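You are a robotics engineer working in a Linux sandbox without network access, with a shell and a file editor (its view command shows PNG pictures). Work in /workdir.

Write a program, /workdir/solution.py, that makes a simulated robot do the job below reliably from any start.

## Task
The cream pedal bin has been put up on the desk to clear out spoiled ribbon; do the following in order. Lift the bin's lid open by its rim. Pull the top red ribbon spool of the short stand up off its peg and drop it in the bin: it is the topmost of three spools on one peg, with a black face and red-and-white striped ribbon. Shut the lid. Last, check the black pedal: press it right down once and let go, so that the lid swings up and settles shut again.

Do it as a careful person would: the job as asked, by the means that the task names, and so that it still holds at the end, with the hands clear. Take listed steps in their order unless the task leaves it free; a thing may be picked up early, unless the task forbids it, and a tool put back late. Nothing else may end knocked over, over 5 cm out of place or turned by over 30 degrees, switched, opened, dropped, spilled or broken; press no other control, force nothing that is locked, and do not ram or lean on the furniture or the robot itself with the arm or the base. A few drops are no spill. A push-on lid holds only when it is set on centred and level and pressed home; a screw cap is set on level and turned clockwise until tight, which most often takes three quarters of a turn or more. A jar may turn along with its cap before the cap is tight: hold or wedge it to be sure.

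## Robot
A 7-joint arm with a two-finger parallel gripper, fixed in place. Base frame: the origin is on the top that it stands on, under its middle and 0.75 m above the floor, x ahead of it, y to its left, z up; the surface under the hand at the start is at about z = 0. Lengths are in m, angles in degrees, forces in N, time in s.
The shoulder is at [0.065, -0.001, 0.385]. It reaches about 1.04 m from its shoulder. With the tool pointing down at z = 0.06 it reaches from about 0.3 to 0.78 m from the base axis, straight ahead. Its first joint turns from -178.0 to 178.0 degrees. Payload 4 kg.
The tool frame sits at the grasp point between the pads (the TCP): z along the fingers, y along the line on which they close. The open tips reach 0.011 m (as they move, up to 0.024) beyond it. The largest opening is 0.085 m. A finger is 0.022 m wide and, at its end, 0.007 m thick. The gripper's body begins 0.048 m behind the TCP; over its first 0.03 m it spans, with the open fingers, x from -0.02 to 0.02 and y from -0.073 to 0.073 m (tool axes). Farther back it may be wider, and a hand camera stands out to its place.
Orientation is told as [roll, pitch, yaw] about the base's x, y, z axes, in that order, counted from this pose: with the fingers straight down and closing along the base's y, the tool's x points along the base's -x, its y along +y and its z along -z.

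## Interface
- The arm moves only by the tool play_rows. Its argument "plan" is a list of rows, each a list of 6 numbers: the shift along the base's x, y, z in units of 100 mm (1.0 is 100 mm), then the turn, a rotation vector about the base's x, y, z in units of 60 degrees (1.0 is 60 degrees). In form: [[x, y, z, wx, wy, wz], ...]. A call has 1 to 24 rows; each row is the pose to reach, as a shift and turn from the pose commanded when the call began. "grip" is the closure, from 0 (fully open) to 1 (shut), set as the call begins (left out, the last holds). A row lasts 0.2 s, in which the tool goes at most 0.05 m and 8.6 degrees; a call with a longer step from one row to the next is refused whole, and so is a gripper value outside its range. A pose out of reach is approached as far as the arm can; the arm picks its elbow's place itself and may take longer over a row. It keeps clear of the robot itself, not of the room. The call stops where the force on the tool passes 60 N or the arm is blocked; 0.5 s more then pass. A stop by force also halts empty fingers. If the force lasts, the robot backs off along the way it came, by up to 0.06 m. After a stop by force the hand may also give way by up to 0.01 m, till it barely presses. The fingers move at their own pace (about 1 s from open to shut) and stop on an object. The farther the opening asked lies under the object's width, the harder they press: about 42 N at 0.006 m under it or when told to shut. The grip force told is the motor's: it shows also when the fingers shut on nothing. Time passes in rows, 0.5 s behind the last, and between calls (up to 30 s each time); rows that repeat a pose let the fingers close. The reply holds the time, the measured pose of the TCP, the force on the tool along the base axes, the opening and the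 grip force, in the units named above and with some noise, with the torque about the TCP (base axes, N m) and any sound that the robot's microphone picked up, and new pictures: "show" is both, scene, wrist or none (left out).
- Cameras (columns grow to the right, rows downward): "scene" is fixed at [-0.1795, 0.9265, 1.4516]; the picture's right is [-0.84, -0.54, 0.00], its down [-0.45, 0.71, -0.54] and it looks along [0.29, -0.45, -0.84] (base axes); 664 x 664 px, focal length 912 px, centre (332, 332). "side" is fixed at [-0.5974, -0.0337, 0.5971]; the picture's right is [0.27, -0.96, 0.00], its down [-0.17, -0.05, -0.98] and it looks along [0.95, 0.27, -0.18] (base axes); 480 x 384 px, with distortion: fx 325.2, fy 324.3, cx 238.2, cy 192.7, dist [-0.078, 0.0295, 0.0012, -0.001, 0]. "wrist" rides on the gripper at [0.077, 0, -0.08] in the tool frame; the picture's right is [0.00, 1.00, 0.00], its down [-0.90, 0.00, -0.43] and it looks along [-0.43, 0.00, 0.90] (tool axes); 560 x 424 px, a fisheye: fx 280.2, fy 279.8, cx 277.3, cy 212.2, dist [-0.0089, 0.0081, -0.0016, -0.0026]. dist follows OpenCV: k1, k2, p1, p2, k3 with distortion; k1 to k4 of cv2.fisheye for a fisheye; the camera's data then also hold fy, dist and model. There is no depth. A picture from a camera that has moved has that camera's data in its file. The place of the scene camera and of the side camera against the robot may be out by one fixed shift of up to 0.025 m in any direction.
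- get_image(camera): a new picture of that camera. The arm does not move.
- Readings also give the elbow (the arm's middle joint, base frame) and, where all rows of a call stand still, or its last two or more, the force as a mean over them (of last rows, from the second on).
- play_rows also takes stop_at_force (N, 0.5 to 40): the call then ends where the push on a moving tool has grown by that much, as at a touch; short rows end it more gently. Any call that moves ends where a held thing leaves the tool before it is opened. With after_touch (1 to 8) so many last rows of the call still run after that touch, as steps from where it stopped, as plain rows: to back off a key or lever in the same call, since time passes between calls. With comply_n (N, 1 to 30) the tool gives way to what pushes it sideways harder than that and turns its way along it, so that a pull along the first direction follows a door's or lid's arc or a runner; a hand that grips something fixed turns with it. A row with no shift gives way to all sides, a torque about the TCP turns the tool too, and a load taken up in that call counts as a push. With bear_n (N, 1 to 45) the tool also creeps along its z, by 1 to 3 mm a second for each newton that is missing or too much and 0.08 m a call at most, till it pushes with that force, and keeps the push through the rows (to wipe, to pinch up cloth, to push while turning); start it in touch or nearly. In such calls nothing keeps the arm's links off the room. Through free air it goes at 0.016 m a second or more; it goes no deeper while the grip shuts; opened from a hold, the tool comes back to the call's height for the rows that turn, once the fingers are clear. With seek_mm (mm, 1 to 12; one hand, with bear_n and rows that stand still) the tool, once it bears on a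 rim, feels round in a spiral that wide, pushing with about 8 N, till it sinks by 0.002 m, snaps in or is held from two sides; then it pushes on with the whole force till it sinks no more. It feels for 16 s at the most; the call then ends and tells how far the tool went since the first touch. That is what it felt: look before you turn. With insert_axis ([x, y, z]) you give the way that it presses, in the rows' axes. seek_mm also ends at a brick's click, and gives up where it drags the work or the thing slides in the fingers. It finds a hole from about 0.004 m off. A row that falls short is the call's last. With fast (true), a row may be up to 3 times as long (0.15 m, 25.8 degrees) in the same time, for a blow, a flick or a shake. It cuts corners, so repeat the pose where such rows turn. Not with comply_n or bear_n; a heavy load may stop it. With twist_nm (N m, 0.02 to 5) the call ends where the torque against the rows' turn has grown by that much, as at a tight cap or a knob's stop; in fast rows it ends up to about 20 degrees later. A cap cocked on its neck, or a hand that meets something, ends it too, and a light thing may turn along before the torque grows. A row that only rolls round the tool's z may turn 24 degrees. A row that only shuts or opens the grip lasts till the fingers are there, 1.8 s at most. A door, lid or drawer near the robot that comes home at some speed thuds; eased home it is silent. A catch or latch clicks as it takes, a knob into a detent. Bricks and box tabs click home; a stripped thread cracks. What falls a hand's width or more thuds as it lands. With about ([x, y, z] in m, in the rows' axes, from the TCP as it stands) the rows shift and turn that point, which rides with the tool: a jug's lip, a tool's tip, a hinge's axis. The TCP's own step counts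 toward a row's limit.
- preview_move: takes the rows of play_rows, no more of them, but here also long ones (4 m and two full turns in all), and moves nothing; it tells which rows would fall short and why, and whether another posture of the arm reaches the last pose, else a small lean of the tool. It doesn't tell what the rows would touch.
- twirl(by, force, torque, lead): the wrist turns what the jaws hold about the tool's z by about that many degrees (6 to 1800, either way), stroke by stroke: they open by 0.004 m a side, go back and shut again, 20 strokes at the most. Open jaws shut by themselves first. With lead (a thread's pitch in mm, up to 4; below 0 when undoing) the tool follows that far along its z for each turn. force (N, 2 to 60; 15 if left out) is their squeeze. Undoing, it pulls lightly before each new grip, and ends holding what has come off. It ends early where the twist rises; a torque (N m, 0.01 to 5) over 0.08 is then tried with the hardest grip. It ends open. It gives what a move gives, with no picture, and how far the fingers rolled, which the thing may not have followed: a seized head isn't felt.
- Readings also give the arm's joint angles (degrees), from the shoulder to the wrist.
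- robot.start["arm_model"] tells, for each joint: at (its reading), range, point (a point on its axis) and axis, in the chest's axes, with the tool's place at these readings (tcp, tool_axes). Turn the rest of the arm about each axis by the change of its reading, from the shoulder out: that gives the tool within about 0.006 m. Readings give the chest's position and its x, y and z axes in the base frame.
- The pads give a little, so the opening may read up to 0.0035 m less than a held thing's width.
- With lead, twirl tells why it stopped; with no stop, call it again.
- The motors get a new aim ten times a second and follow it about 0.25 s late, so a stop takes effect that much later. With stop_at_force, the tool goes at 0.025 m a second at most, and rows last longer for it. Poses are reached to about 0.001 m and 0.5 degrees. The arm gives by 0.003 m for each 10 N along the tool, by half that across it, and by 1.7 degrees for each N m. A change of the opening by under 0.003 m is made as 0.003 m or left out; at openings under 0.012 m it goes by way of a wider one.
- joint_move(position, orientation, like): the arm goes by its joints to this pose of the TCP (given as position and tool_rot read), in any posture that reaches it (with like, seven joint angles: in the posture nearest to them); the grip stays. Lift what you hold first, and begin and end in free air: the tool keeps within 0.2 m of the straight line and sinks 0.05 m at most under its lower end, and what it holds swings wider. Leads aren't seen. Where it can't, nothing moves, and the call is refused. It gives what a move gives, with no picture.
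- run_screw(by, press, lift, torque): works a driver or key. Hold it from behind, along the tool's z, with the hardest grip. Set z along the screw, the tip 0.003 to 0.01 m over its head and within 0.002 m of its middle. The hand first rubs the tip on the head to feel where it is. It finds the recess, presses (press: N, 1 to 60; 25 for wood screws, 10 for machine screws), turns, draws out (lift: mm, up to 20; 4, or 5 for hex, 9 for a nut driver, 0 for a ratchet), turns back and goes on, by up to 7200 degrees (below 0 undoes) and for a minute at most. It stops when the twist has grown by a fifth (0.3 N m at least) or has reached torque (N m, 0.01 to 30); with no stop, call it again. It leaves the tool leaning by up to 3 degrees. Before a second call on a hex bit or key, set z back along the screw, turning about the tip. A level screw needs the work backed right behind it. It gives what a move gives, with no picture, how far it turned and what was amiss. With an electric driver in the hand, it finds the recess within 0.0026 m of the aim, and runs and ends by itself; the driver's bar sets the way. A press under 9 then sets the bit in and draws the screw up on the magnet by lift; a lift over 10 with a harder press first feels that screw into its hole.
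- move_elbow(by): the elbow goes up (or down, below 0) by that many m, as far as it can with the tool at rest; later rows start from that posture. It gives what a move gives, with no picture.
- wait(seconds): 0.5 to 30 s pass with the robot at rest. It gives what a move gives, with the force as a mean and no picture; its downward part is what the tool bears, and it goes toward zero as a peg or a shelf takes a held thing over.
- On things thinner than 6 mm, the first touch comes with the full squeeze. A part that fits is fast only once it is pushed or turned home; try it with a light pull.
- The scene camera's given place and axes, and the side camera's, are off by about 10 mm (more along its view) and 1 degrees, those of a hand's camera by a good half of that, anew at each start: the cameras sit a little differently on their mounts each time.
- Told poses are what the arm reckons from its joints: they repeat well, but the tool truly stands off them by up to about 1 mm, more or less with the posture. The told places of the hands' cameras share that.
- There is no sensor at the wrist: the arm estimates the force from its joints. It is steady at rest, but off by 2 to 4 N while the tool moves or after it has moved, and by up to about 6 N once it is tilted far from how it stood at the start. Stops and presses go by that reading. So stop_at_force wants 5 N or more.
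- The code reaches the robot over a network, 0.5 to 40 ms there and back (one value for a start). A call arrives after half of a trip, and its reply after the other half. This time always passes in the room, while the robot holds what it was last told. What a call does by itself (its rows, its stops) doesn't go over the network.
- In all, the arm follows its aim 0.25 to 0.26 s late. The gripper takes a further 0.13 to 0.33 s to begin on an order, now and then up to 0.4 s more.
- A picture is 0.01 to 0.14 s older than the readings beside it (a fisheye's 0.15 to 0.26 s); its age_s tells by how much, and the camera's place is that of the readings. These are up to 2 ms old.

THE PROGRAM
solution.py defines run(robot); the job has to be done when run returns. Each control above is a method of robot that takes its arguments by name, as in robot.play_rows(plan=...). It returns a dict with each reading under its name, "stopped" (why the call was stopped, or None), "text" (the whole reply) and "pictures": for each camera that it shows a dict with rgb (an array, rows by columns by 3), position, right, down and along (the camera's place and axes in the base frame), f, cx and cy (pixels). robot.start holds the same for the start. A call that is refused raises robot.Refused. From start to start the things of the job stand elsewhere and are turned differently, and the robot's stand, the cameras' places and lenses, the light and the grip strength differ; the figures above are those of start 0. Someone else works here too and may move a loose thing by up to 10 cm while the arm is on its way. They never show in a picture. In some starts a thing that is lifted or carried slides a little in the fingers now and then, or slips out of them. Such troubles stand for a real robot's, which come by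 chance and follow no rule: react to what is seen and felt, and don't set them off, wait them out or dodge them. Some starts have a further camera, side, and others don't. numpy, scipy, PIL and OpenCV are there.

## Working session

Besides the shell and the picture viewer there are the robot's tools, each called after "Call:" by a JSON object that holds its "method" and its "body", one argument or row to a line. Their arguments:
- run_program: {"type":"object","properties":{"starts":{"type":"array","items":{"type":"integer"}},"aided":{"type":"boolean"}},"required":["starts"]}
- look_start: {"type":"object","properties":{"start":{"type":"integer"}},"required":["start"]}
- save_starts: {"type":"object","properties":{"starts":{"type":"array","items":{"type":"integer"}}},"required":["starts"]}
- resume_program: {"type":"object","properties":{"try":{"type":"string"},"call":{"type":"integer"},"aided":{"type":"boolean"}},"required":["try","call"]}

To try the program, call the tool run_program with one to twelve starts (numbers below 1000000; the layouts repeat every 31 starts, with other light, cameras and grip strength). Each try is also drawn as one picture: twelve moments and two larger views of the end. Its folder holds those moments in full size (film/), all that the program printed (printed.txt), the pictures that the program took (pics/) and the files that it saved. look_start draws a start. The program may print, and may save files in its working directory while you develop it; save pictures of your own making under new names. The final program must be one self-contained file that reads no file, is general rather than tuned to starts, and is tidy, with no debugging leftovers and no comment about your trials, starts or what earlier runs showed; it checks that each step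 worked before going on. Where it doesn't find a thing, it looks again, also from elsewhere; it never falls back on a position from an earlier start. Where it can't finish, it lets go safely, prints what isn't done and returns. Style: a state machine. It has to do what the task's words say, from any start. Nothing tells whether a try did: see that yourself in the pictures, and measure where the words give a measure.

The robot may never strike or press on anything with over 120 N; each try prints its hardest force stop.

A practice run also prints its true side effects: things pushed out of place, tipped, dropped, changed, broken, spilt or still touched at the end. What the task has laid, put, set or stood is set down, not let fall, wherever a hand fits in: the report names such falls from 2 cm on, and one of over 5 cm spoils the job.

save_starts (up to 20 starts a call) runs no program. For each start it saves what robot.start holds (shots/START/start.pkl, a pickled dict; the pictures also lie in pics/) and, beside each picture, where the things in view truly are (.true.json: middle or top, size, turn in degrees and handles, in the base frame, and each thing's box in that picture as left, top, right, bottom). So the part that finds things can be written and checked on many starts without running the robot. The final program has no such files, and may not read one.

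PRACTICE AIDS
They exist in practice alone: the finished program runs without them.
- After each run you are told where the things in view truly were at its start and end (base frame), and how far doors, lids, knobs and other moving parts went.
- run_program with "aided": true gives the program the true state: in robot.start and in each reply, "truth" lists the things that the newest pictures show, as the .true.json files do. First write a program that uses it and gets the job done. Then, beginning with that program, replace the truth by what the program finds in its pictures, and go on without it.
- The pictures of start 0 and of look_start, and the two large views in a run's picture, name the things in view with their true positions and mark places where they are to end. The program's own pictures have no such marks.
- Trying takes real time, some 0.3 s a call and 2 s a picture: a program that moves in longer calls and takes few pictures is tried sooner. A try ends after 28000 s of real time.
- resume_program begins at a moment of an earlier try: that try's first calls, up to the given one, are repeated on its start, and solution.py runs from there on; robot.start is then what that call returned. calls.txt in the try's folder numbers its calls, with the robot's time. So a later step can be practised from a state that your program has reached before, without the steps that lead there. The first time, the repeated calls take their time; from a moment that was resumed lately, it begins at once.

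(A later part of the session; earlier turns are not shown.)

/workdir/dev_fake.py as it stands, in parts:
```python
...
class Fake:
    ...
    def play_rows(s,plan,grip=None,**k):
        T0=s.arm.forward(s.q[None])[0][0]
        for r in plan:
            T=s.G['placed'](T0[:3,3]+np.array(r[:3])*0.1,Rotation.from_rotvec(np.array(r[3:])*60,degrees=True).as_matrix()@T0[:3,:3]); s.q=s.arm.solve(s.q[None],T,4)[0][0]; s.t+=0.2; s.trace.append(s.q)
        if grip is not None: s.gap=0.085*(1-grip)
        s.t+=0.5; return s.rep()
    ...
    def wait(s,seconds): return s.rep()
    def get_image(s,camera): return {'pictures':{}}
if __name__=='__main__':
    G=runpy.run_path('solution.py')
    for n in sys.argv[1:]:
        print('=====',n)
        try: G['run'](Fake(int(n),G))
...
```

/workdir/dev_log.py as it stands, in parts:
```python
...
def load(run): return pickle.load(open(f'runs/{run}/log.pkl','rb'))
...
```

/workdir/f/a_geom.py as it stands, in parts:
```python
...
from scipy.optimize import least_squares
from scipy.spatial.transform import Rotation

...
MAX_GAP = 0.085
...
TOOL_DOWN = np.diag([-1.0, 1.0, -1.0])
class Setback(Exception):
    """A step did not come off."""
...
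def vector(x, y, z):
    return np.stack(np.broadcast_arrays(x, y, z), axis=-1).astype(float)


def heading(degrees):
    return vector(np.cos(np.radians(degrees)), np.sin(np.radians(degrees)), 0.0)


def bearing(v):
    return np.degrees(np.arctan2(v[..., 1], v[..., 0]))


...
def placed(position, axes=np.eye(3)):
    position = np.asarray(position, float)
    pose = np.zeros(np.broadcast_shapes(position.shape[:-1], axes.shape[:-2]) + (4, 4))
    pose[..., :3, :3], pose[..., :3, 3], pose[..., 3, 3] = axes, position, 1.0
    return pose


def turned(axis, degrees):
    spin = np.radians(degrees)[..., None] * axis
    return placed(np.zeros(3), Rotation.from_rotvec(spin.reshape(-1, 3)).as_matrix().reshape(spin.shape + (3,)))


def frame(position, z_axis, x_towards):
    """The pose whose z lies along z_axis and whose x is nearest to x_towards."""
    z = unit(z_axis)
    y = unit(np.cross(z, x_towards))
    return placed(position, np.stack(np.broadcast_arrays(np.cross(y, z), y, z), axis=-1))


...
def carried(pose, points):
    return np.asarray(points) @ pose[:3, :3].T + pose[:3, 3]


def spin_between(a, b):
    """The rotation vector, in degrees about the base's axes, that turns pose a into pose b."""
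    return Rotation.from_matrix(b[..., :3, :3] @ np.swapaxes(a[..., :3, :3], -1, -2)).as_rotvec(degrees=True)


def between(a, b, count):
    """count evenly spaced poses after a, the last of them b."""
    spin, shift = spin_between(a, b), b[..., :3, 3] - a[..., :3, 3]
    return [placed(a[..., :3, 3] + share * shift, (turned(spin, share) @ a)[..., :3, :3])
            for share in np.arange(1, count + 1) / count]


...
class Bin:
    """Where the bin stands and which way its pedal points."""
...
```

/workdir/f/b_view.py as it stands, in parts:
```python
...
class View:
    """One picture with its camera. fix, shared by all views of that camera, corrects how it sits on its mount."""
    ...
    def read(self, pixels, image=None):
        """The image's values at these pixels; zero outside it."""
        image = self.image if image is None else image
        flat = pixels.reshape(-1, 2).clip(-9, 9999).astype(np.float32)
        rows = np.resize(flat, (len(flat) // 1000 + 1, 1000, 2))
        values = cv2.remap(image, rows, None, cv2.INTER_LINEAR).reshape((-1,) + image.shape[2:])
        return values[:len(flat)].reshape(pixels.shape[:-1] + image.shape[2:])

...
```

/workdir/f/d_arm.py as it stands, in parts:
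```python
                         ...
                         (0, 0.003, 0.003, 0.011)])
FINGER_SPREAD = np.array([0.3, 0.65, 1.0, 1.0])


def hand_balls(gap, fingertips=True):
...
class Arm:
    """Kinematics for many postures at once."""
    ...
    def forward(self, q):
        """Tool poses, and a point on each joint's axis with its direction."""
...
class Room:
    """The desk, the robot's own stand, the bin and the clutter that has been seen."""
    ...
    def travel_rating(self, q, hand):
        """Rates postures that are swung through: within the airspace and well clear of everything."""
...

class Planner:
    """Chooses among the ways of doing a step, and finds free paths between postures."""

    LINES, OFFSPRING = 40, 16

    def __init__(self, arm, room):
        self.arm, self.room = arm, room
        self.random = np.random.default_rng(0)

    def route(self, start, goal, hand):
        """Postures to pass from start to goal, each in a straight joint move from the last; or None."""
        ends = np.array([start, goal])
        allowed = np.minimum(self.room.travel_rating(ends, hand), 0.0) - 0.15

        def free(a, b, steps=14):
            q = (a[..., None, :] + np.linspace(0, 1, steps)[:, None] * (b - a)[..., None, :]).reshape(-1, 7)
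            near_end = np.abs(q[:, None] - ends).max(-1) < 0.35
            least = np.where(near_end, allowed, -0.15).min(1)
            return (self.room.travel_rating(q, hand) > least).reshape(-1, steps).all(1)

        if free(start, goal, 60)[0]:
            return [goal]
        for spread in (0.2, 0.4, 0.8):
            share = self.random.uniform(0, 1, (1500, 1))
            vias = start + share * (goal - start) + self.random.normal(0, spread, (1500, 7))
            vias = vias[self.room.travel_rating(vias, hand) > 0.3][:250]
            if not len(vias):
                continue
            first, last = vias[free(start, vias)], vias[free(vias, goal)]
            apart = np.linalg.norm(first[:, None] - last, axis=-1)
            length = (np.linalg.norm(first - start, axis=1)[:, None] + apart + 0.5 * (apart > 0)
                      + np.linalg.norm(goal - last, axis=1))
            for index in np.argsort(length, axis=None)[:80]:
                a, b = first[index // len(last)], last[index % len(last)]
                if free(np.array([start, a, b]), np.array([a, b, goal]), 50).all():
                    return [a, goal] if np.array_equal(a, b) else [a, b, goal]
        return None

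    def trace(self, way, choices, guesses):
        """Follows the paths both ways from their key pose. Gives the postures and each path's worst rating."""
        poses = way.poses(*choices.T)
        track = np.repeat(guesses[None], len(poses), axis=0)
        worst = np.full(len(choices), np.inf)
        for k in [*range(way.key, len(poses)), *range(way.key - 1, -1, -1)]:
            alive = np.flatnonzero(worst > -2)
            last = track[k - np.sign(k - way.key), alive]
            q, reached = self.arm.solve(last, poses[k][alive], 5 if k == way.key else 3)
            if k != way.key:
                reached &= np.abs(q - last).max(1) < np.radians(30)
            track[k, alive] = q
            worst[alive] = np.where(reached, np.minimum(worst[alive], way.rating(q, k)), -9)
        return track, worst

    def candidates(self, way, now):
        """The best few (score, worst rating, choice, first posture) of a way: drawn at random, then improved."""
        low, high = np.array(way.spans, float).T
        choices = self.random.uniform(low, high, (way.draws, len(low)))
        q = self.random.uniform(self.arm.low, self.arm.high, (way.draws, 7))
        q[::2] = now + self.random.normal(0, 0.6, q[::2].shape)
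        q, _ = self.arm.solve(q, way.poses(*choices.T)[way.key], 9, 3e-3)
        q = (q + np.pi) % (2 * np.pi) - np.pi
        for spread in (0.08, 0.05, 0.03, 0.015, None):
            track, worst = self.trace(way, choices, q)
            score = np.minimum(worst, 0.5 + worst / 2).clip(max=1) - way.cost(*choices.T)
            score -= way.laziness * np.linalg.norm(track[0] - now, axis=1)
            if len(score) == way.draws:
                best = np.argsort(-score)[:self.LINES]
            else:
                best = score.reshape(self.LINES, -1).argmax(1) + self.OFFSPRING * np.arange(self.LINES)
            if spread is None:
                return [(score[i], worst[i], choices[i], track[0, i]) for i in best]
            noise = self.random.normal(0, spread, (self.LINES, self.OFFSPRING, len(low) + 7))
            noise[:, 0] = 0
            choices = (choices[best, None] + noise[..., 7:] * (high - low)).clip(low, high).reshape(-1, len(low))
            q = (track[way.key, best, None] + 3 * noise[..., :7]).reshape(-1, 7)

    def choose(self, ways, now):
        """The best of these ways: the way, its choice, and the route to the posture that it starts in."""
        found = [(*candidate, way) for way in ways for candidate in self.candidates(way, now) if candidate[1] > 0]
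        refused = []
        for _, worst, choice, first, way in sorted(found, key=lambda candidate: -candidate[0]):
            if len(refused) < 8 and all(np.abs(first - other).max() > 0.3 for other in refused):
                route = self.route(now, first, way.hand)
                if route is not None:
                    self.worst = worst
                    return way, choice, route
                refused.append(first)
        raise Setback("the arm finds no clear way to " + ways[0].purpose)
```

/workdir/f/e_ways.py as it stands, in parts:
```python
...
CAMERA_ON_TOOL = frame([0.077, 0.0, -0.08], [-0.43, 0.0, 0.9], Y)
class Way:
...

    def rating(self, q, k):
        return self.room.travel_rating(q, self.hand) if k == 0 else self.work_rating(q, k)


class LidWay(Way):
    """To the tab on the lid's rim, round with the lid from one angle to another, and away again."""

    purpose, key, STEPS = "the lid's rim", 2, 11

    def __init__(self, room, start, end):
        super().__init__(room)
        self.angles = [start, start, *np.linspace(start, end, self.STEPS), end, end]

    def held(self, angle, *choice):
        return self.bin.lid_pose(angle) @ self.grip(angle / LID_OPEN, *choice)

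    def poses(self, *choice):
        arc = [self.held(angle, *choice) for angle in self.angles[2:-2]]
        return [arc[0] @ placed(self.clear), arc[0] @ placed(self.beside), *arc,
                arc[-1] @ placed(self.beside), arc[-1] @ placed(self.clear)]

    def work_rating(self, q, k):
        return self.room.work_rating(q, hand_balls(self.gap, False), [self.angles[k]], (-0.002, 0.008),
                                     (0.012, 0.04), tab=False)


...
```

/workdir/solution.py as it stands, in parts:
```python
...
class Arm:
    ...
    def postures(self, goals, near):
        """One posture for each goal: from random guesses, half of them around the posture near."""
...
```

View /workdir/dev/s.png

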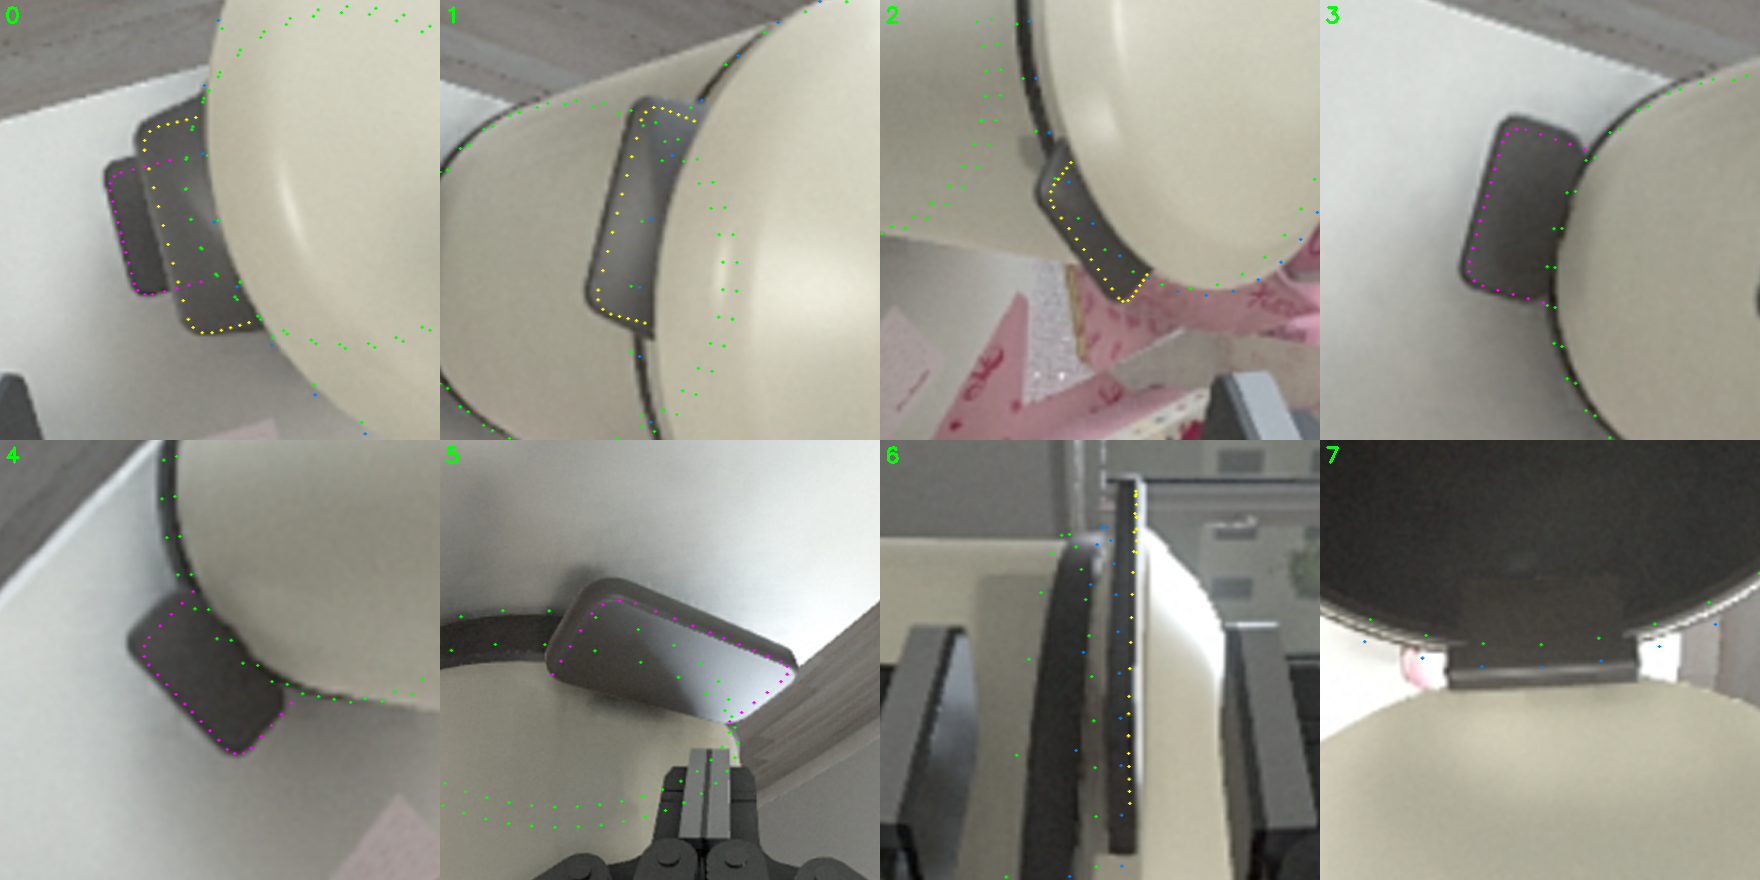

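```bash
cd /workdir; python3 - <<'E'
s=open('f/d_arm.py').read()
a=s.index("    def route(self"); b=s.index("    def trace(self")
s=s[:a]+'''    def free(self, a, b, hand, steps):
        """Tells which of the straight joint moves from a to b are no worse than their ends, or nearly clear."""
        q = a[:, None] + np.linspace(0, 1, steps)[:, None] * (b - a)[:, None]
        ratings = self.room.travel_rating(q.reshape(-1, 7), hand).reshape(-1, steps)
        return ratings.min(1) > ratings[:, [0, -1]].min(1).clip(max=0) - 0.15

    def routes(self, start, goals, hand, samples):
        """For each goal the postures to pass on the way from start, over a random roadmap; or None."""
        share, spread = self.random.uniform([0, 0.1], [1, 0.9], (6 * samples, 2)).T[..., None]
        nodes = start + share * (self.random.choice(goals, len(share)) - start)
        nodes += spread * self.random.normal(size=nodes.shape)
        nodes = np.vstack([start, goals, nodes[self.room.travel_rating(nodes, hand) > 0.3][:samples]])
        apart = np.linalg.norm((nodes[:, None] - nodes) * JOINT_WEIGHTS, axis=-1)
        linked = np.argsort(np.argsort(apart)) < 12
        linked[:len(goals) + 1] = np.argsort(np.argsort(apart[:len(goals) + 1])) < 60
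        i, j = np.nonzero(np.triu(linked | linked.T, 1))
        lengths = np.zeros_like(apart)
        lengths[i, j] = (apart[i, j] + 0.05) * self.free(nodes[i], nodes[j], hand, 12)
        _, before = dijkstra(lengths, directed=False, indices=0, return_predecessors=True)
        for goal in range(1, len(goals) + 1):
            path = [goal]
            while before[path[-1]] >= 0:
                path.append(before[path[-1]])
            yield self.straightened(start, nodes[path[::-1]], hand)

    def straightened(self, start, path, hand):
        """Leaves out the postures of a path that can be passed by; None if the path is not free."""
        route = [start]
        while len(path):
            free = np.flatnonzero(self.free(np.broadcast_to(route[-1], path.shape), path, hand, 50))
            if not len(free):
                return None
            route.append(path[free[-1]])
            path = path[free[-1] + 1:]
        return route

'''+s[b:]
a=s.index("    def choose(self")
s=s[:a]+'''    def choose(self, ways, now):
        """The best of these ways: the way, its choice, and the route to the posture that it starts in."""
        for effort in (1, 3):
            found = [(*each, way) for way in ways for each in self.candidates(way, now, effort) if each[1] > 0]
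            short_list = []
            for each in sorted(found, key=lambda each: -each[0]):
                if all(np.abs(each[3] - other[3]).max() > 0.4 for other in short_list):
                    short_list.append(each)
            if not short_list:
                continue
            scores, worsts, choices, goals, owners = zip(*short_list[:10])
            hand = max(owners, key=lambda way: way.gap).hand
            routes = [self.straightened(now, goals[0][None], hand)]
            if routes[0] is None:
                routes = list(self.routes(now, np.array(goals), hand, 400 * effort))
            offers = [(scores[k] - owners[k].laziness * (joint_travel(route) - joint_travel([now, goals[k]])), k)
                      for k, route in enumerate(routes) if route is not None]
            if offers:
                k = max(offers)[1]
                self.worst = worsts[k]
                return owners[k], choices[k], routes[k][1:]
        raise Setback("the arm finds no clear way to " + ways[0].purpose)

'''
s=s.replace("def candidates(self, way, now):","def candidates(self, way, now, effort):").replace("(way.draws, len(low))","(effort * way.draws, len(low))").replace("(way.draws, 7)","(len(choices), 7)").replace("if len(score) == way.draws:","if len(score) == effort * way.draws:")
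s=s.replace("score -= way.laziness * np.linalg.norm(track[0] - now, axis=1)","score -= way.laziness * np.linalg.norm((track[0] - now) * JOINT_WEIGHTS, axis=1)")
s=s.replace('''FINGER_SPREAD = np.array([0.3, 0.65, 1.0, 1.0])
''','''FINGER_SPREAD = np.array([0.3, 0.65, 1.0, 1.0])
JOINT_WEIGHTS = np.array([1.2, 1.2, 1.0, 1.0, 0.8, 0.8, 0.4])
''').replace('''class Planner:''','''def joint_travel(route):
    return np.linalg.norm(np.diff(route, axis=0) * JOINT_WEIGHTS, axis=1).sum()


class Planner:''')
open('f/d_arm.py','w').write(s)
s=open('f/a_geom.py').read().replace("from scipy.spatial.transform","from scipy.sparse.csgraph import dijkstra\nfrom scipy.spatial.transform"); open('f/a_geom.py','w').write(s)
s=open('f/e_ways.py').read()
s=s.replace('''class LidWay(Way):''','''class LookWay(Way):
    """The hand's camera about at eye, with the target in view; if a bearing is given, with the fingers towards it."""

    purpose, draws, laziness = "a place to look from", 700, 0.3
    spans = [(-360, 360), (-18, 2), (-15, 15), (-0.12, 0.12), (-0.12, 0.12), (-0.03, 0.1)]

    def __init__(self, room, eye, target, towards=None):
        super().__init__(room)
        self.eye, self.target, self.towards = eye, target, towards

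    def poses(self, towards, nod, pan, *offset):
        eye = self.eye + vector(*offset)
        camera = frame(eye, self.target - eye, heading(towards + 90)) @ turned(X, nod) @ turned(Y, pan)
        return [camera @ np.linalg.inv(CAMERA_ON_TOOL)]

    def cost(self, towards, nod, pan, *offset):
        astray = 0.0 if self.towards is None else 1 - np.cos(np.radians(towards - self.towards))
        return 12 * np.linalg.norm(offset, axis=0) + 2 * astray + 0.01 * np.hypot(nod + 8, pan)


class LidWay(Way):''')
open('f/e_ways.py','w').write(s)
E
cat > f/g_drive.py <<'E'

# ---------------------------------------------------------------- driving the robot

class Driver:
    """Speaks to the robot in poses and postures."""

    def __init__(self, robot):
        self.robot, self.reading = robot, robot.start
        self.arm = Arm(robot.start)
        self.fixes = {"wrist": np.zeros(6), "scene": np.zeros(6)}

    @property
    def pose(self):
        axes = Rotation.from_euler("xyz", self.reading["tool_rot"], degrees=True).as_matrix() @ TOOL_DOWN
        return placed(self.reading["position"], axes)

    @property
    def posture(self):
        return np.radians(self.reading["joint angles"])

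    @property
    def gap(self):
        return self.reading["finger_gap"]

    def wait(self, seconds=0.5):
        self.reading = self.robot.wait(seconds=seconds)

    def view(self, camera, reply=None):
        picture = (reply or self.robot.get_image(camera=camera))["pictures"][camera]
        return View(picture, self.fixes[camera], self.pose, self.gap)

    def open_to(self, gap):
        self.reading = self.robot.play_rows(plan=[[0.0] * 6], grip=float(np.clip(1 - gap / MAX_GAP, 0, 1)))

    def follow(self, poses, step=0.035, **options):
        """Moves the tool through these poses, by at most step a row. Tells why it was stopped, if it was."""
        rows = [self.pose]
        for pose in poses:
            length = np.linalg.norm(pose[:3, 3] - rows[-1][:3, 3])
            angle = np.linalg.norm(spin_between(rows[-1], pose))
            rows += between(rows[-1], pose, max(1, int(np.ceil(max(length / step, angle / 6)))))
        for first in range(1, len(rows), 24):
            batch, base = np.array(rows[first:first + 24]), self.pose
            plan = np.hstack([(batch - base)[:, :3, 3] / 0.1, spin_between(base, batch) / 60])
            self.reading = self.robot.play_rows(plan=plan.tolist(), **options)
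            if self.reading["stopped"]:
                return self.reading["stopped"]
        return None

    def joint_move(self, posture):
        """Tells whether the robot took the order."""
        pose = self.arm.forward(posture[None])[0][0]
        angles = Rotation.from_matrix(pose[:3, :3] @ TOOL_DOWN).as_euler("xyz", degrees=True)
        try:
            self.reading = self.robot.joint_move(position=pose[:3, 3].tolist(), orientation=angles.tolist(),
                                                 like=np.degrees(posture).tolist())
        except self.robot.Refused:
            return False
        return True

    def swing(self, route):
        """Goes along a route in short joint moves; where one is refused, in shorter ones, or else by rows."""
        start = self.posture
        for goal in route:
            stride, done = 1 / np.ceil(np.abs(goal - start).max() / np.radians(50) + 1e-9), 0.0
            while done < 0.999:
                for share in (min(1.0, done + part * stride) for part in (1.0, 0.7, 0.45, 0.2)):
                    posture = start + share * (goal - start)
                    if self.joint_move(posture):
                        break
                else:
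                    self.follow(self.arm.forward(posture[None])[0])
                if self.reading["stopped"]:
                    raise Setback("the arm was stopped on its way: " + self.reading["stopped"])
                done = share
            start = goal

E
cat > f/z_log.py <<'E'


class Logged:
    def __init__(s,r): s.r=r; s.start=r.start; s.Refused=r.Refused; s.log=[('start',None,r.start)]
    def __getattr__(s,n):
        def f(**k):
            try: d=getattr(s.r,n)(**k)
            except s.r.Refused as e: s.log.append((n+' refused',k,{'text':str(e)})); raise
            s.log.append((n,k,d)); return d
        return f
    def save(s):
        import pickle; pickle.dump(s.log,open('log.pkl','wb'))
E
cat > f/x_collect.py <<'E'
def run(robot):
    robot=Logged(robot)
    try:
        d=Driver(robot); room=Room(d.arm); pl=Planner(d.arm,room); T={t['name']:t for t in robot.start['truth'][::-1]}
        B=room.bin=Bin(*T['pedal bin']['centre'][:2],T['pedal bin']['yaw']-90); room.airspace['bin']=(B.centre,0.45,0.42)
        sp=np.array([t for t in robot.start['truth'] if t['name']=='ribbon spool' and t['centre'][2]>0.065][0]['centre'])
        def look(eye,target,towards=None):
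            w,c,r=pl.choose([LookWay(room,eye,target,towards)],d.posture); d.swing(r); d.wait(); v=d.view('wrist')
            print(v.eye.round(2),np.round(c,2),len(r),np.degrees(d.posture).round(),d.reading['time'])
        bb=bearing(B.centre)
        for k,b in enumerate(np.linspace(-65,bb-25,6)):
            look(0.37*heading(b)+0.6*Z,(0.45+0.15*(k%2))*heading(b)+0.1*Z,b+(40 if k%2 else -40))
        for a in (-50,0,50):
            look(carried(B.pose,0.26*heading(a)+0.6*Z),carried(B.pose,[0.1,0,0.25]))
        d.view('scene')
        for a in (60,0,-60):
            look(sp*[1,1,0]+0.19*heading(bearing(sp)+180+a)+0.56*Z,sp)
    finally: robot.save()
E
cat > mk.sh <<'E'
#!/bin/bash
cd /workdir/f; cat a_geom.py b_view.py c_*.py d_arm.py e_ways.py g_drive.py "$@" > ../solution.py
E
chmod +x mk.sh; ./mk.sh z_log.py x_collect.py
python3 - <<'E'
s=open('/workdir/dev_fake.py').read()
s=s.replace("def get_image(s,camera): return {'pictures':{}}","""def get_image(s,camera):
        p=dict(s.start['pictures'][camera])
        if camera=='wrist':
            C=s.arm.forward(s.q[None])[0][0]@s.G['CAMERA_ON_TOOL']; p.update(position=C[:3,3],right=C[:3,0],down=C[:3,1],along=C[:3,2])
        return {'pictures':{camera:p}}""")
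open('/workdir/dev_fake.py','w').write(s)
E
export OMP_NUM_THREADS=1; time python3 dev_fake.py 2 5
```

```text
===== 2
[ 0.16 -0.34  0.6 ] [249.28  -8.81   2.52  -0.    -0.    -0.  ] 2 [-126.   34.  -80.   68.   21.  101.  126.] 17.5
[ 0.27 -0.24  0.59] [-3.600e+02 -1.506e+01 -1.780e+00 -0.000e+00  1.000e-02 -1.000e-02] 1 [ -94.   38. -116.   86.   57.  105.  166.] 20.0
[ 0.34 -0.13  0.6 ] [303.91  -7.77   8.32  -0.    -0.     0.  ] 1 [ -84.   42. -101.   74.   27.  102.  121.] 22.5
[0.35 0.01 0.59] [ 3.621e+01 -7.250e+00 -6.700e-01 -2.000e-02  0.000e+00 -1.000e-02] 1 [ -43.   35. -110.   85.   50.  108.  155.] 25.0
[0.33 0.15 0.6 ] [-3.5826e+02 -9.8900e+00 -3.9900e+00 -1.0000e-02 -0.0000e+00 -0.0000e+00] 1 [-24.  29. -80.  73.  24. 104. 131.] 27.5
[0.25 0.25 0.61] [ 8.049e+01 -9.400e+00 -1.810e+00 -0.000e+00 -2.000e-02  1.000e-02] 1 [  9.  30. -98.  76.  46. 105. 161.] 30.0
[0.45 0.55 0.6 ] [-109.53    0.23   -4.31   -0.     -0.      0.  ] 1 [ 12.  58. -95.  57.  36.  75. -13.] 40.0
[0.35 0.67 0.59] [-1.2252e+02 -1.4000e-01 -1.4960e+01 -3.0000e-02 -8.0000e-02 -1.0000e-02] 1 [ 50.  56. -86.  25.  56.  96. -34.] 42.5
[0.21 0.73 0.57] [ 2.6338e+02  1.5000e+00  3.0500e+00  3.0000e-02 -1.1000e-01 -3.0000e-02] 1 [ 73.  53. -57.  21.  63. 101.   1.] 45.0
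[ 0.49 -0.18  0.58] [-2.3427e+02 -5.6900e+00  4.5000e+00 -1.0000e-02  1.0000e-02  2.0000e-02] 2 [ 13.   1.  33.  94.  -4.  64. -37.] 52.5
[ 0.42 -0.02  0.57] [-3.1282e+02 -9.0600e+00  2.3800e+00  0.0000e+00  0.0000e+00  1.0000e-02] 1 [  30.   11.   24.   81.    8.   83. -143.] 60.0
[0.5  0.12 0.59] [-1.9699e+02 -1.1360e+01 -2.3800e+00 -2.0000e-02 -1.0000e-02  3.0000e-02] 1 [ 46.   6.  10.  95.  31.  72. -61.] 65.0
===== 5
[ 0.16 -0.33  0.61] [-7.705e+01 -9.640e+00 -1.610e+00  0.000e+00  1.000e-02  1.000e-02] 1 [ -42.   23.   55.   64.  -17.  108. -166.] 5.0
[ 0.24 -0.29  0.6 ] [350.37 -15.52   1.83   0.    -0.    -0.  ] 1 [  -9.    2.   41.   84.    4.   79. -144.] 7.5
[ 0.32 -0.22  0.6 ] [ 2.8242e+02 -1.5190e+01  3.8300e+00  2.0000e-02 -0.0000e+00  0.0000e+00] 1 [-21.  15.  44.  73. -19.  99. 166.] 25.0
[ 0.35 -0.14  0.6 ] [-338.93   -2.51   12.89    0.     -0.     -0.  ] 1 [  -3.   10.   14.   77.    3.   96. -142.] 42.5
[ 0.37 -0.05  0.6 ] [316.49  -2.76   0.74   0.     0.    -0.  ] 1 [-12.  15.  13.  74. -14. 104. 161.] 60.0
[0.36 0.06 0.6 ] [-3.4252e+02 -9.6200e+00 -1.4760e+01 -1.0000e-02  1.0000e-02 -0.0000e+00] 1 [ 20.   4.  -2.  82.  19.  87. 166.] 62.5
[0.29 0.14 0.59] [-3.5547e+02 -8.9400e+00 -3.3200e+00  0.0000e+00  1.0000e-02 -1.0000e-02] 1 [ 22.  -4.  -3.  89.   1.  81. 161.] 65.0
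[0.49 0.04 0.6 ] [242.94 -14.53   2.88  -0.     0.    -0.  ] 1 [ -2.  12.  24.  88. -38.  90.  93.] 70.0
[0.67 0.15 0.59] [ 2.1943e+02 -2.0200e+00  4.1400e+00 -2.0000e-02  0.0000e+00 -1.0000e-02] 1 [  0.  38.  -8.  37. -16. 108.  22.] 75.0
[ 0.17 -0.44  0.56] [-296.94  -16.99    9.52   -0.     -0.      0.  ] 2 [-41.  11.  44.  82. -17.  89. -32.] 80.0
[ 0.23 -0.26  0.57] [ 3.2204e+02 -6.5000e-01  4.6900e+00  0.0000e+00 -0.0000e+00  1.0000e-02] 1 [ -13.   16.   55.   79.  -12.   96. -150.] 87.5
[ 0.42 -0.22  0.57] [-1.4167e+02 -1.6460e+01 -1.9500e+00  0.0000e+00 -0.0000e+00  1.0000e-02] 1 [11. 12. 61. 82. -1. 83. 89.] 100.0
real	0m7.597s
user	0m6.893s
sys	0m0.604s
```

```bash
cd /workdir; python3 - <<'E'
s=open('f/e_ways.py').read()
s=s.replace('''"""The hand's camera about at eye, with the target in view; if a bearing is given, with the fingers towards it."""''','''"""The hand's camera about at eye, with the target in view."""''')
s=s.replace("eye, target, towards=None):","eye, target):").replace("self.eye, self.target, self.towards = eye, target, towards","self.eye, self.target = eye, target")
s=s.replace("        astray = 0.0 if self.towards is None else 1 - np.cos(np.radians(towards - self.towards))\n","").replace(" + 2 * astray","")
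open('f/e_ways.py','w').write(s)
s=open('f/d_arm.py').read()
s=s.replace("def choose(self, ways, now):","def choose(self, ways, now, like=None):").replace("for each in self.candidates(way, now, effort) if","for each in self.candidates(way, like, effort) if").replace("        for effort in (1, 3):","        like = now if like is None else like\n        for effort in (1, 3):")
open('f/d_arm.py','w').write(s)
s=open('f/x_collect.py').read()
s=s.replace("towards=None","like=None").replace("LookWay(room,eye,target,towards)],d.posture)","LookWay(room,eye,target)],d.posture,like)").replace("+0.1*Z,b+(40 if k%2 else -40))","+0.1*Z,d.posture-np.eye(7)[6]*sg*0.75*(k>0))").replace("bb=bearing(B.centre)","bb=bearing(B.centre); sg=np.sign(d.posture[6])").replace("np.round(c,2),","")
open('f/x_collect.py','w').write(s)
E
./mk.sh z_log.py x_collect.py; export OMP_NUM_THREADS=1; time python3 dev_fake.py 2 5
```

```text
===== 2
[ 0.16 -0.34  0.61] 1 [-130.  -19.  -51.   99.   -8.   70.  -44.] 5.0
[ 0.27 -0.25  0.6 ] 1 [-119.  -31.  -50.  103.  -26.   70.  -53.] 7.5
[ 0.35 -0.13  0.6 ] 1 [-114.  -53.  -45.  104.  -38.   79.  -37.] 10.0
[0.37 0.01 0.6 ] 1 [-116.  -47.  -25.  120.  -59.  105.  110.] 17.5
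[0.35 0.17 0.58] 1 [-95. -44. -42. 105. -51. 102. 131.] 20.0
[0.25 0.24 0.58] 2 [-121.    5. -144.   99.  -20.   75.  137.] 27.5
[0.44 0.55 0.61] 2 [-135.  -38. -161.   45.  -46.   95.   49.] 35.0
[0.34 0.68 0.6 ] 1 [-114.  -46. -154.   25.  -39.   97.   -3.] 40.0
[0.23 0.73 0.58] 2 [-111.  -62.   66.   21.  108.  109.  -28.] 52.5
[ 0.49 -0.18  0.58] 2 [-136.  -25.  -75.   95.  131.  -83. -163.] 65.0
[ 0.42 -0.03  0.56] 1 [-133.  -31.  -94.   75.  147.  -98.   59.] 77.5
[0.51 0.12 0.61] 1 [ -96.  -44.  -56.   97.  132.  -76. -118.] 87.5
===== 5
[ 0.15 -0.33  0.59] 1 [ -23.    3.   30.   91.   16.   85. -109.] 5.0
[ 0.23 -0.28  0.61] 1 [  -3.    6.   46.   81.    7.   87. -137.] 7.5
[ 0.3  -0.22  0.6 ] 1 [  10.    4.   39.   84.    5.   94. -108.] 10.0
[ 0.34 -0.14  0.6 ] 1 [  20.    8.   31.   83.   10.   93. -136.] 12.5
[ 0.37 -0.05  0.6 ] 1 [  18.    6.   14.   81.    5.   95. -132.] 15.0
[0.37 0.05 0.6 ] 1 [  25.    6.   -1.   81.   17.   89. -160.] 17.5
[0.31 0.13 0.61] 1 [  34.    0.  -14.   87.   15.   89. -150.] 20.0
[0.49 0.04 0.6 ] 1 [ 23.   5.   8.  82.  -0.  75. -84.] 25.0
[0.65 0.13 0.59] 1 [ 23.  34.  44.  48. -38. 107.  30.] 32.5
[ 0.17 -0.45  0.57] 2 [-38.  20.  56.  74. -31.  96. -59.] 40.0
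[ 0.23 -0.26  0.57] 1 [  -4.   14.   61.   83.   -4.   89. -159.] 45.0
[ 0.41 -0.22  0.57] 1 [ 4.  7. 53. 88. -5. 76. 93.] 60.0
real	0m9.403s
user	0m8.474s
sys	0m0.916s
```

```bash
cd /workdir; python3 - <<'E'
s=open('f/e_ways.py').read()
s=s.replace('''"""The hand's camera about at eye, with the target in view."""''','''"""The hand's camera about at eye, with the target in view, and the last joint near roll if that is given."""''')
s=s.replace("eye, target):","eye, target, roll=None):").replace("self.eye, self.target = eye, target","self.eye, self.target, self.roll = eye, target, roll")
s=s.replace('''    def rating(self, q, k):
''','''    def strain(self, q, now):
        """The cost of starting in the postures q: far from now, or with the upper arm or the wrist turned over."""
        return self.laziness * (np.linalg.norm((q - now) * JOINT_WEIGHTS, axis=1) + 1.2 * np.abs(q[:, 2]) + (q[:, 5] < 0))

    def rating(self, q, k):
''')
s=s.replace('''0.01 * np.hypot(nod + 8, pan)
''','''0.01 * np.hypot(nod + 8, pan)

    def strain(self, q, now):
        return super().strain(q, now) + (0.0 if self.roll is None else 0.8 * np.abs(q[:, 6] - self.roll))
''')
open('f/e_ways.py','w').write(s)
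s=open('f/d_arm.py').read()
s=s.replace("def choose(self, ways, now, like=None):","def choose(self, ways, now):").replace("self.candidates(way, like, effort) if","self.candidates(way, now, effort) if").replace("        like = now if like is None else like\n","")
s=s.replace("score -= way.laziness * np.linalg.norm((track[0] - now) * JOINT_WEIGHTS, axis=1)","score -= way.strain(track[0], now)")
s=s.replace("q[::2] = now + self.random.normal(0, 0.6, q[::2].shape)","q[::3] = now + self.random.normal(0, 0.6, q[::3].shape)\n        q[1::3, :4] = self.random.normal([0.4, 0.4, 0.0, 1.5], 0.5, q[1::3, :4].shape)")
open('f/d_arm.py','w').write(s)
s=open('f/x_collect.py').read()
s=s.replace("like=None","roll=None").replace("LookWay(room,eye,target)],d.posture,like)","LookWay(room,eye,target,roll)],d.posture)").replace("d.posture-np.eye(7)[6]*sg*0.75*(k>0))","sg*(2.6-0.7*k))")
open('f/x_collect.py','w').write(s)
E
./mk.sh z_log.py x_collect.py; export OMP_NUM_THREADS=1; time python3 dev_fake.py 2 5;  python3 -c "
import pickle
for n in range(12): d=pickle.load(open(f'shots/{n}/start.pkl','rb')); print(n,d['joint angles'],d['position'],d['tool_rot'])"
```

```text
===== 2
[ 0.15 -0.33  0.61] 2 [-103.   18.  -57.   71.   16.   98. -151.] 5.0
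[ 0.27 -0.26  0.61] 1 [ -39.   -1.  -10.   89.   15.   81. -121.] 10.0
[ 0.35 -0.13  0.59] 1 [ 12. -14.   1. 112.  33.  78. -74.] 15.0
[0.38 0.01 0.6 ] 1 [ 14. -29.  -0. 131.  28.  34. -32.] 17.5
[0.34 0.15 0.61] 1 [ 35. -25.   6. 114.   5.  61.  11.] 20.0
[0.25 0.28 0.61] 1 [ 34. -25.  -5. 120. -14.  44.  48.] 22.5
[0.45 0.53 0.61] 1 [ 41.  37.   8.  47. -47.  95.  27.] 27.5
[0.3  0.67 0.6 ] 1 [ 66.  44.   9.  27. -17.  94.  38.] 30.0
[0.17 0.72 0.57] 1 [83. 48. -1. 22.  9. 98.  4.] 32.5
[ 0.49 -0.18  0.58] 3 [ 11.   4.  26.  92.   5.  69. -42.] 40.0
[ 0.41 -0.03  0.57] 1 [   5.    8.   -5.   84.   17.   77. -166.] 47.5
[0.49 0.11 0.59] 1 [ 16.   1. -16.  99.  25.  65. -52.] 55.0
===== 5
[ 0.15 -0.34  0.6 ] 1 [ -50.   14.   20.   72.    2.   94. -150.] 2.5
[ 0.24 -0.29  0.62] 1 [ -31.   -0.    8.   84.    9.   88. -106.] 5.0
[ 0.3  -0.22  0.61] 1 [  6. -20.  18. 108.  22.  73. -67.] 7.5
[ 0.34 -0.14  0.6 ] 1 [  3. -33.  10. 127.  33.  48. -26.] 10.0
[ 0.37 -0.05  0.59] 1 [ 27. -30.  30. 116.   7.  62.  10.] 12.5
[0.37 0.04 0.6 ] 1 [ 57. -32.  46. 113.   4.  61.  49.] 15.0
[0.29 0.13 0.6 ] 1 [ 53. -42.  23. 130.  12.  40.  40.] 17.5
[0.49 0.04 0.6 ] 1 [  1.  -3.   3.  95. -20.  72.  -9.] 22.5
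[0.65 0.15 0.61] 1 [  4.  31.  -5.  44. -19. 102.  -4.] 27.5
[ 0.17 -0.44  0.55] 2 [-76.  10.  -2.  83. -13.  77. -67.] 32.5
[ 0.23 -0.26  0.57] 1 [ -51.   11.   -1.   80.   -0.   94. -146.] 37.5
[ 0.41 -0.23  0.59] 1 [ -10.   18.   -4.   81.   33.   92. -114.] 40.0
0 [76.9, 30.9, 117.1, 93.3, -28.0, 100.7, -141.9] [0.3713, 0.0254, 0.4887] [0.2, -0.2, -0.2]
1 [119.9, -37.3, 63.5, 92.9, 33.6, 103.3, 126.6] [0.3691, 0.0361, 0.4891] [0.1, 0.3, -0.1]
2 [-112.2, -30.9, -68.3, 90.2, -29.1, 100.8, -138.8] [0.372, 0.0092, 0.4892] [0.0, 0.0, 0.1]
3 [-112.6, -30.7, -68.5, 90.1, -28.9, 100.6, -138.6] [0.3723, 0.0063, 0.4892] [-0.1, -0.1, 0.0]
4 [65.4, 32.0, 117.7, 93.2, -28.7, 101.5, -129.9] [0.3708, -0.0314, 0.4889] [0.2, 0.0, 0.0]
5 [-12.9, -0.2, 2.0, 91.4, 0.0, 88.8, -165.2] [0.363, -0.0791, 0.4892] [0.0, 0.0, 0.0]
6 [76.3, 31.0, 117.1, 93.1, -27.8, 100.8, -141.0] [0.3708, 0.0217, 0.4893] [0.0, 0.0, 0.0]
7 [-107.3, -30.2, -68.8, 90.2, -28.5, 100.2, -144.1] [0.3704, 0.0332, 0.4891] [0.0, -0.1, 0.1]
8 [-107.7, -30.0, -68.9, 90.2, -28.4, 100.1, -143.7] [0.3709, 0.0297, 0.4896] [0.0, -0.1, 0.1]
9 [65.5, 32.1, 117.7, 93.0, -28.8, 101.7, -130.0] [0.371, -0.0305, 0.4894] [0.0, 0.0, 0.0]
10 [120.3, -37.0, 63.5, 93.1, 33.5, 103.0, 126.2] [0.3685, 0.0399, 0.4891] [0.0, 0.0, 0.1]
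11 [-113.6, -30.1, -69.1, 90.0, -28.4, 100.2, -137.9] [0.3728, -0.0014, 0.4896] [-0.1, -0.1, 0.1]
real	0m8.200s
user	0m7.493s
sys	0m0.655s
```

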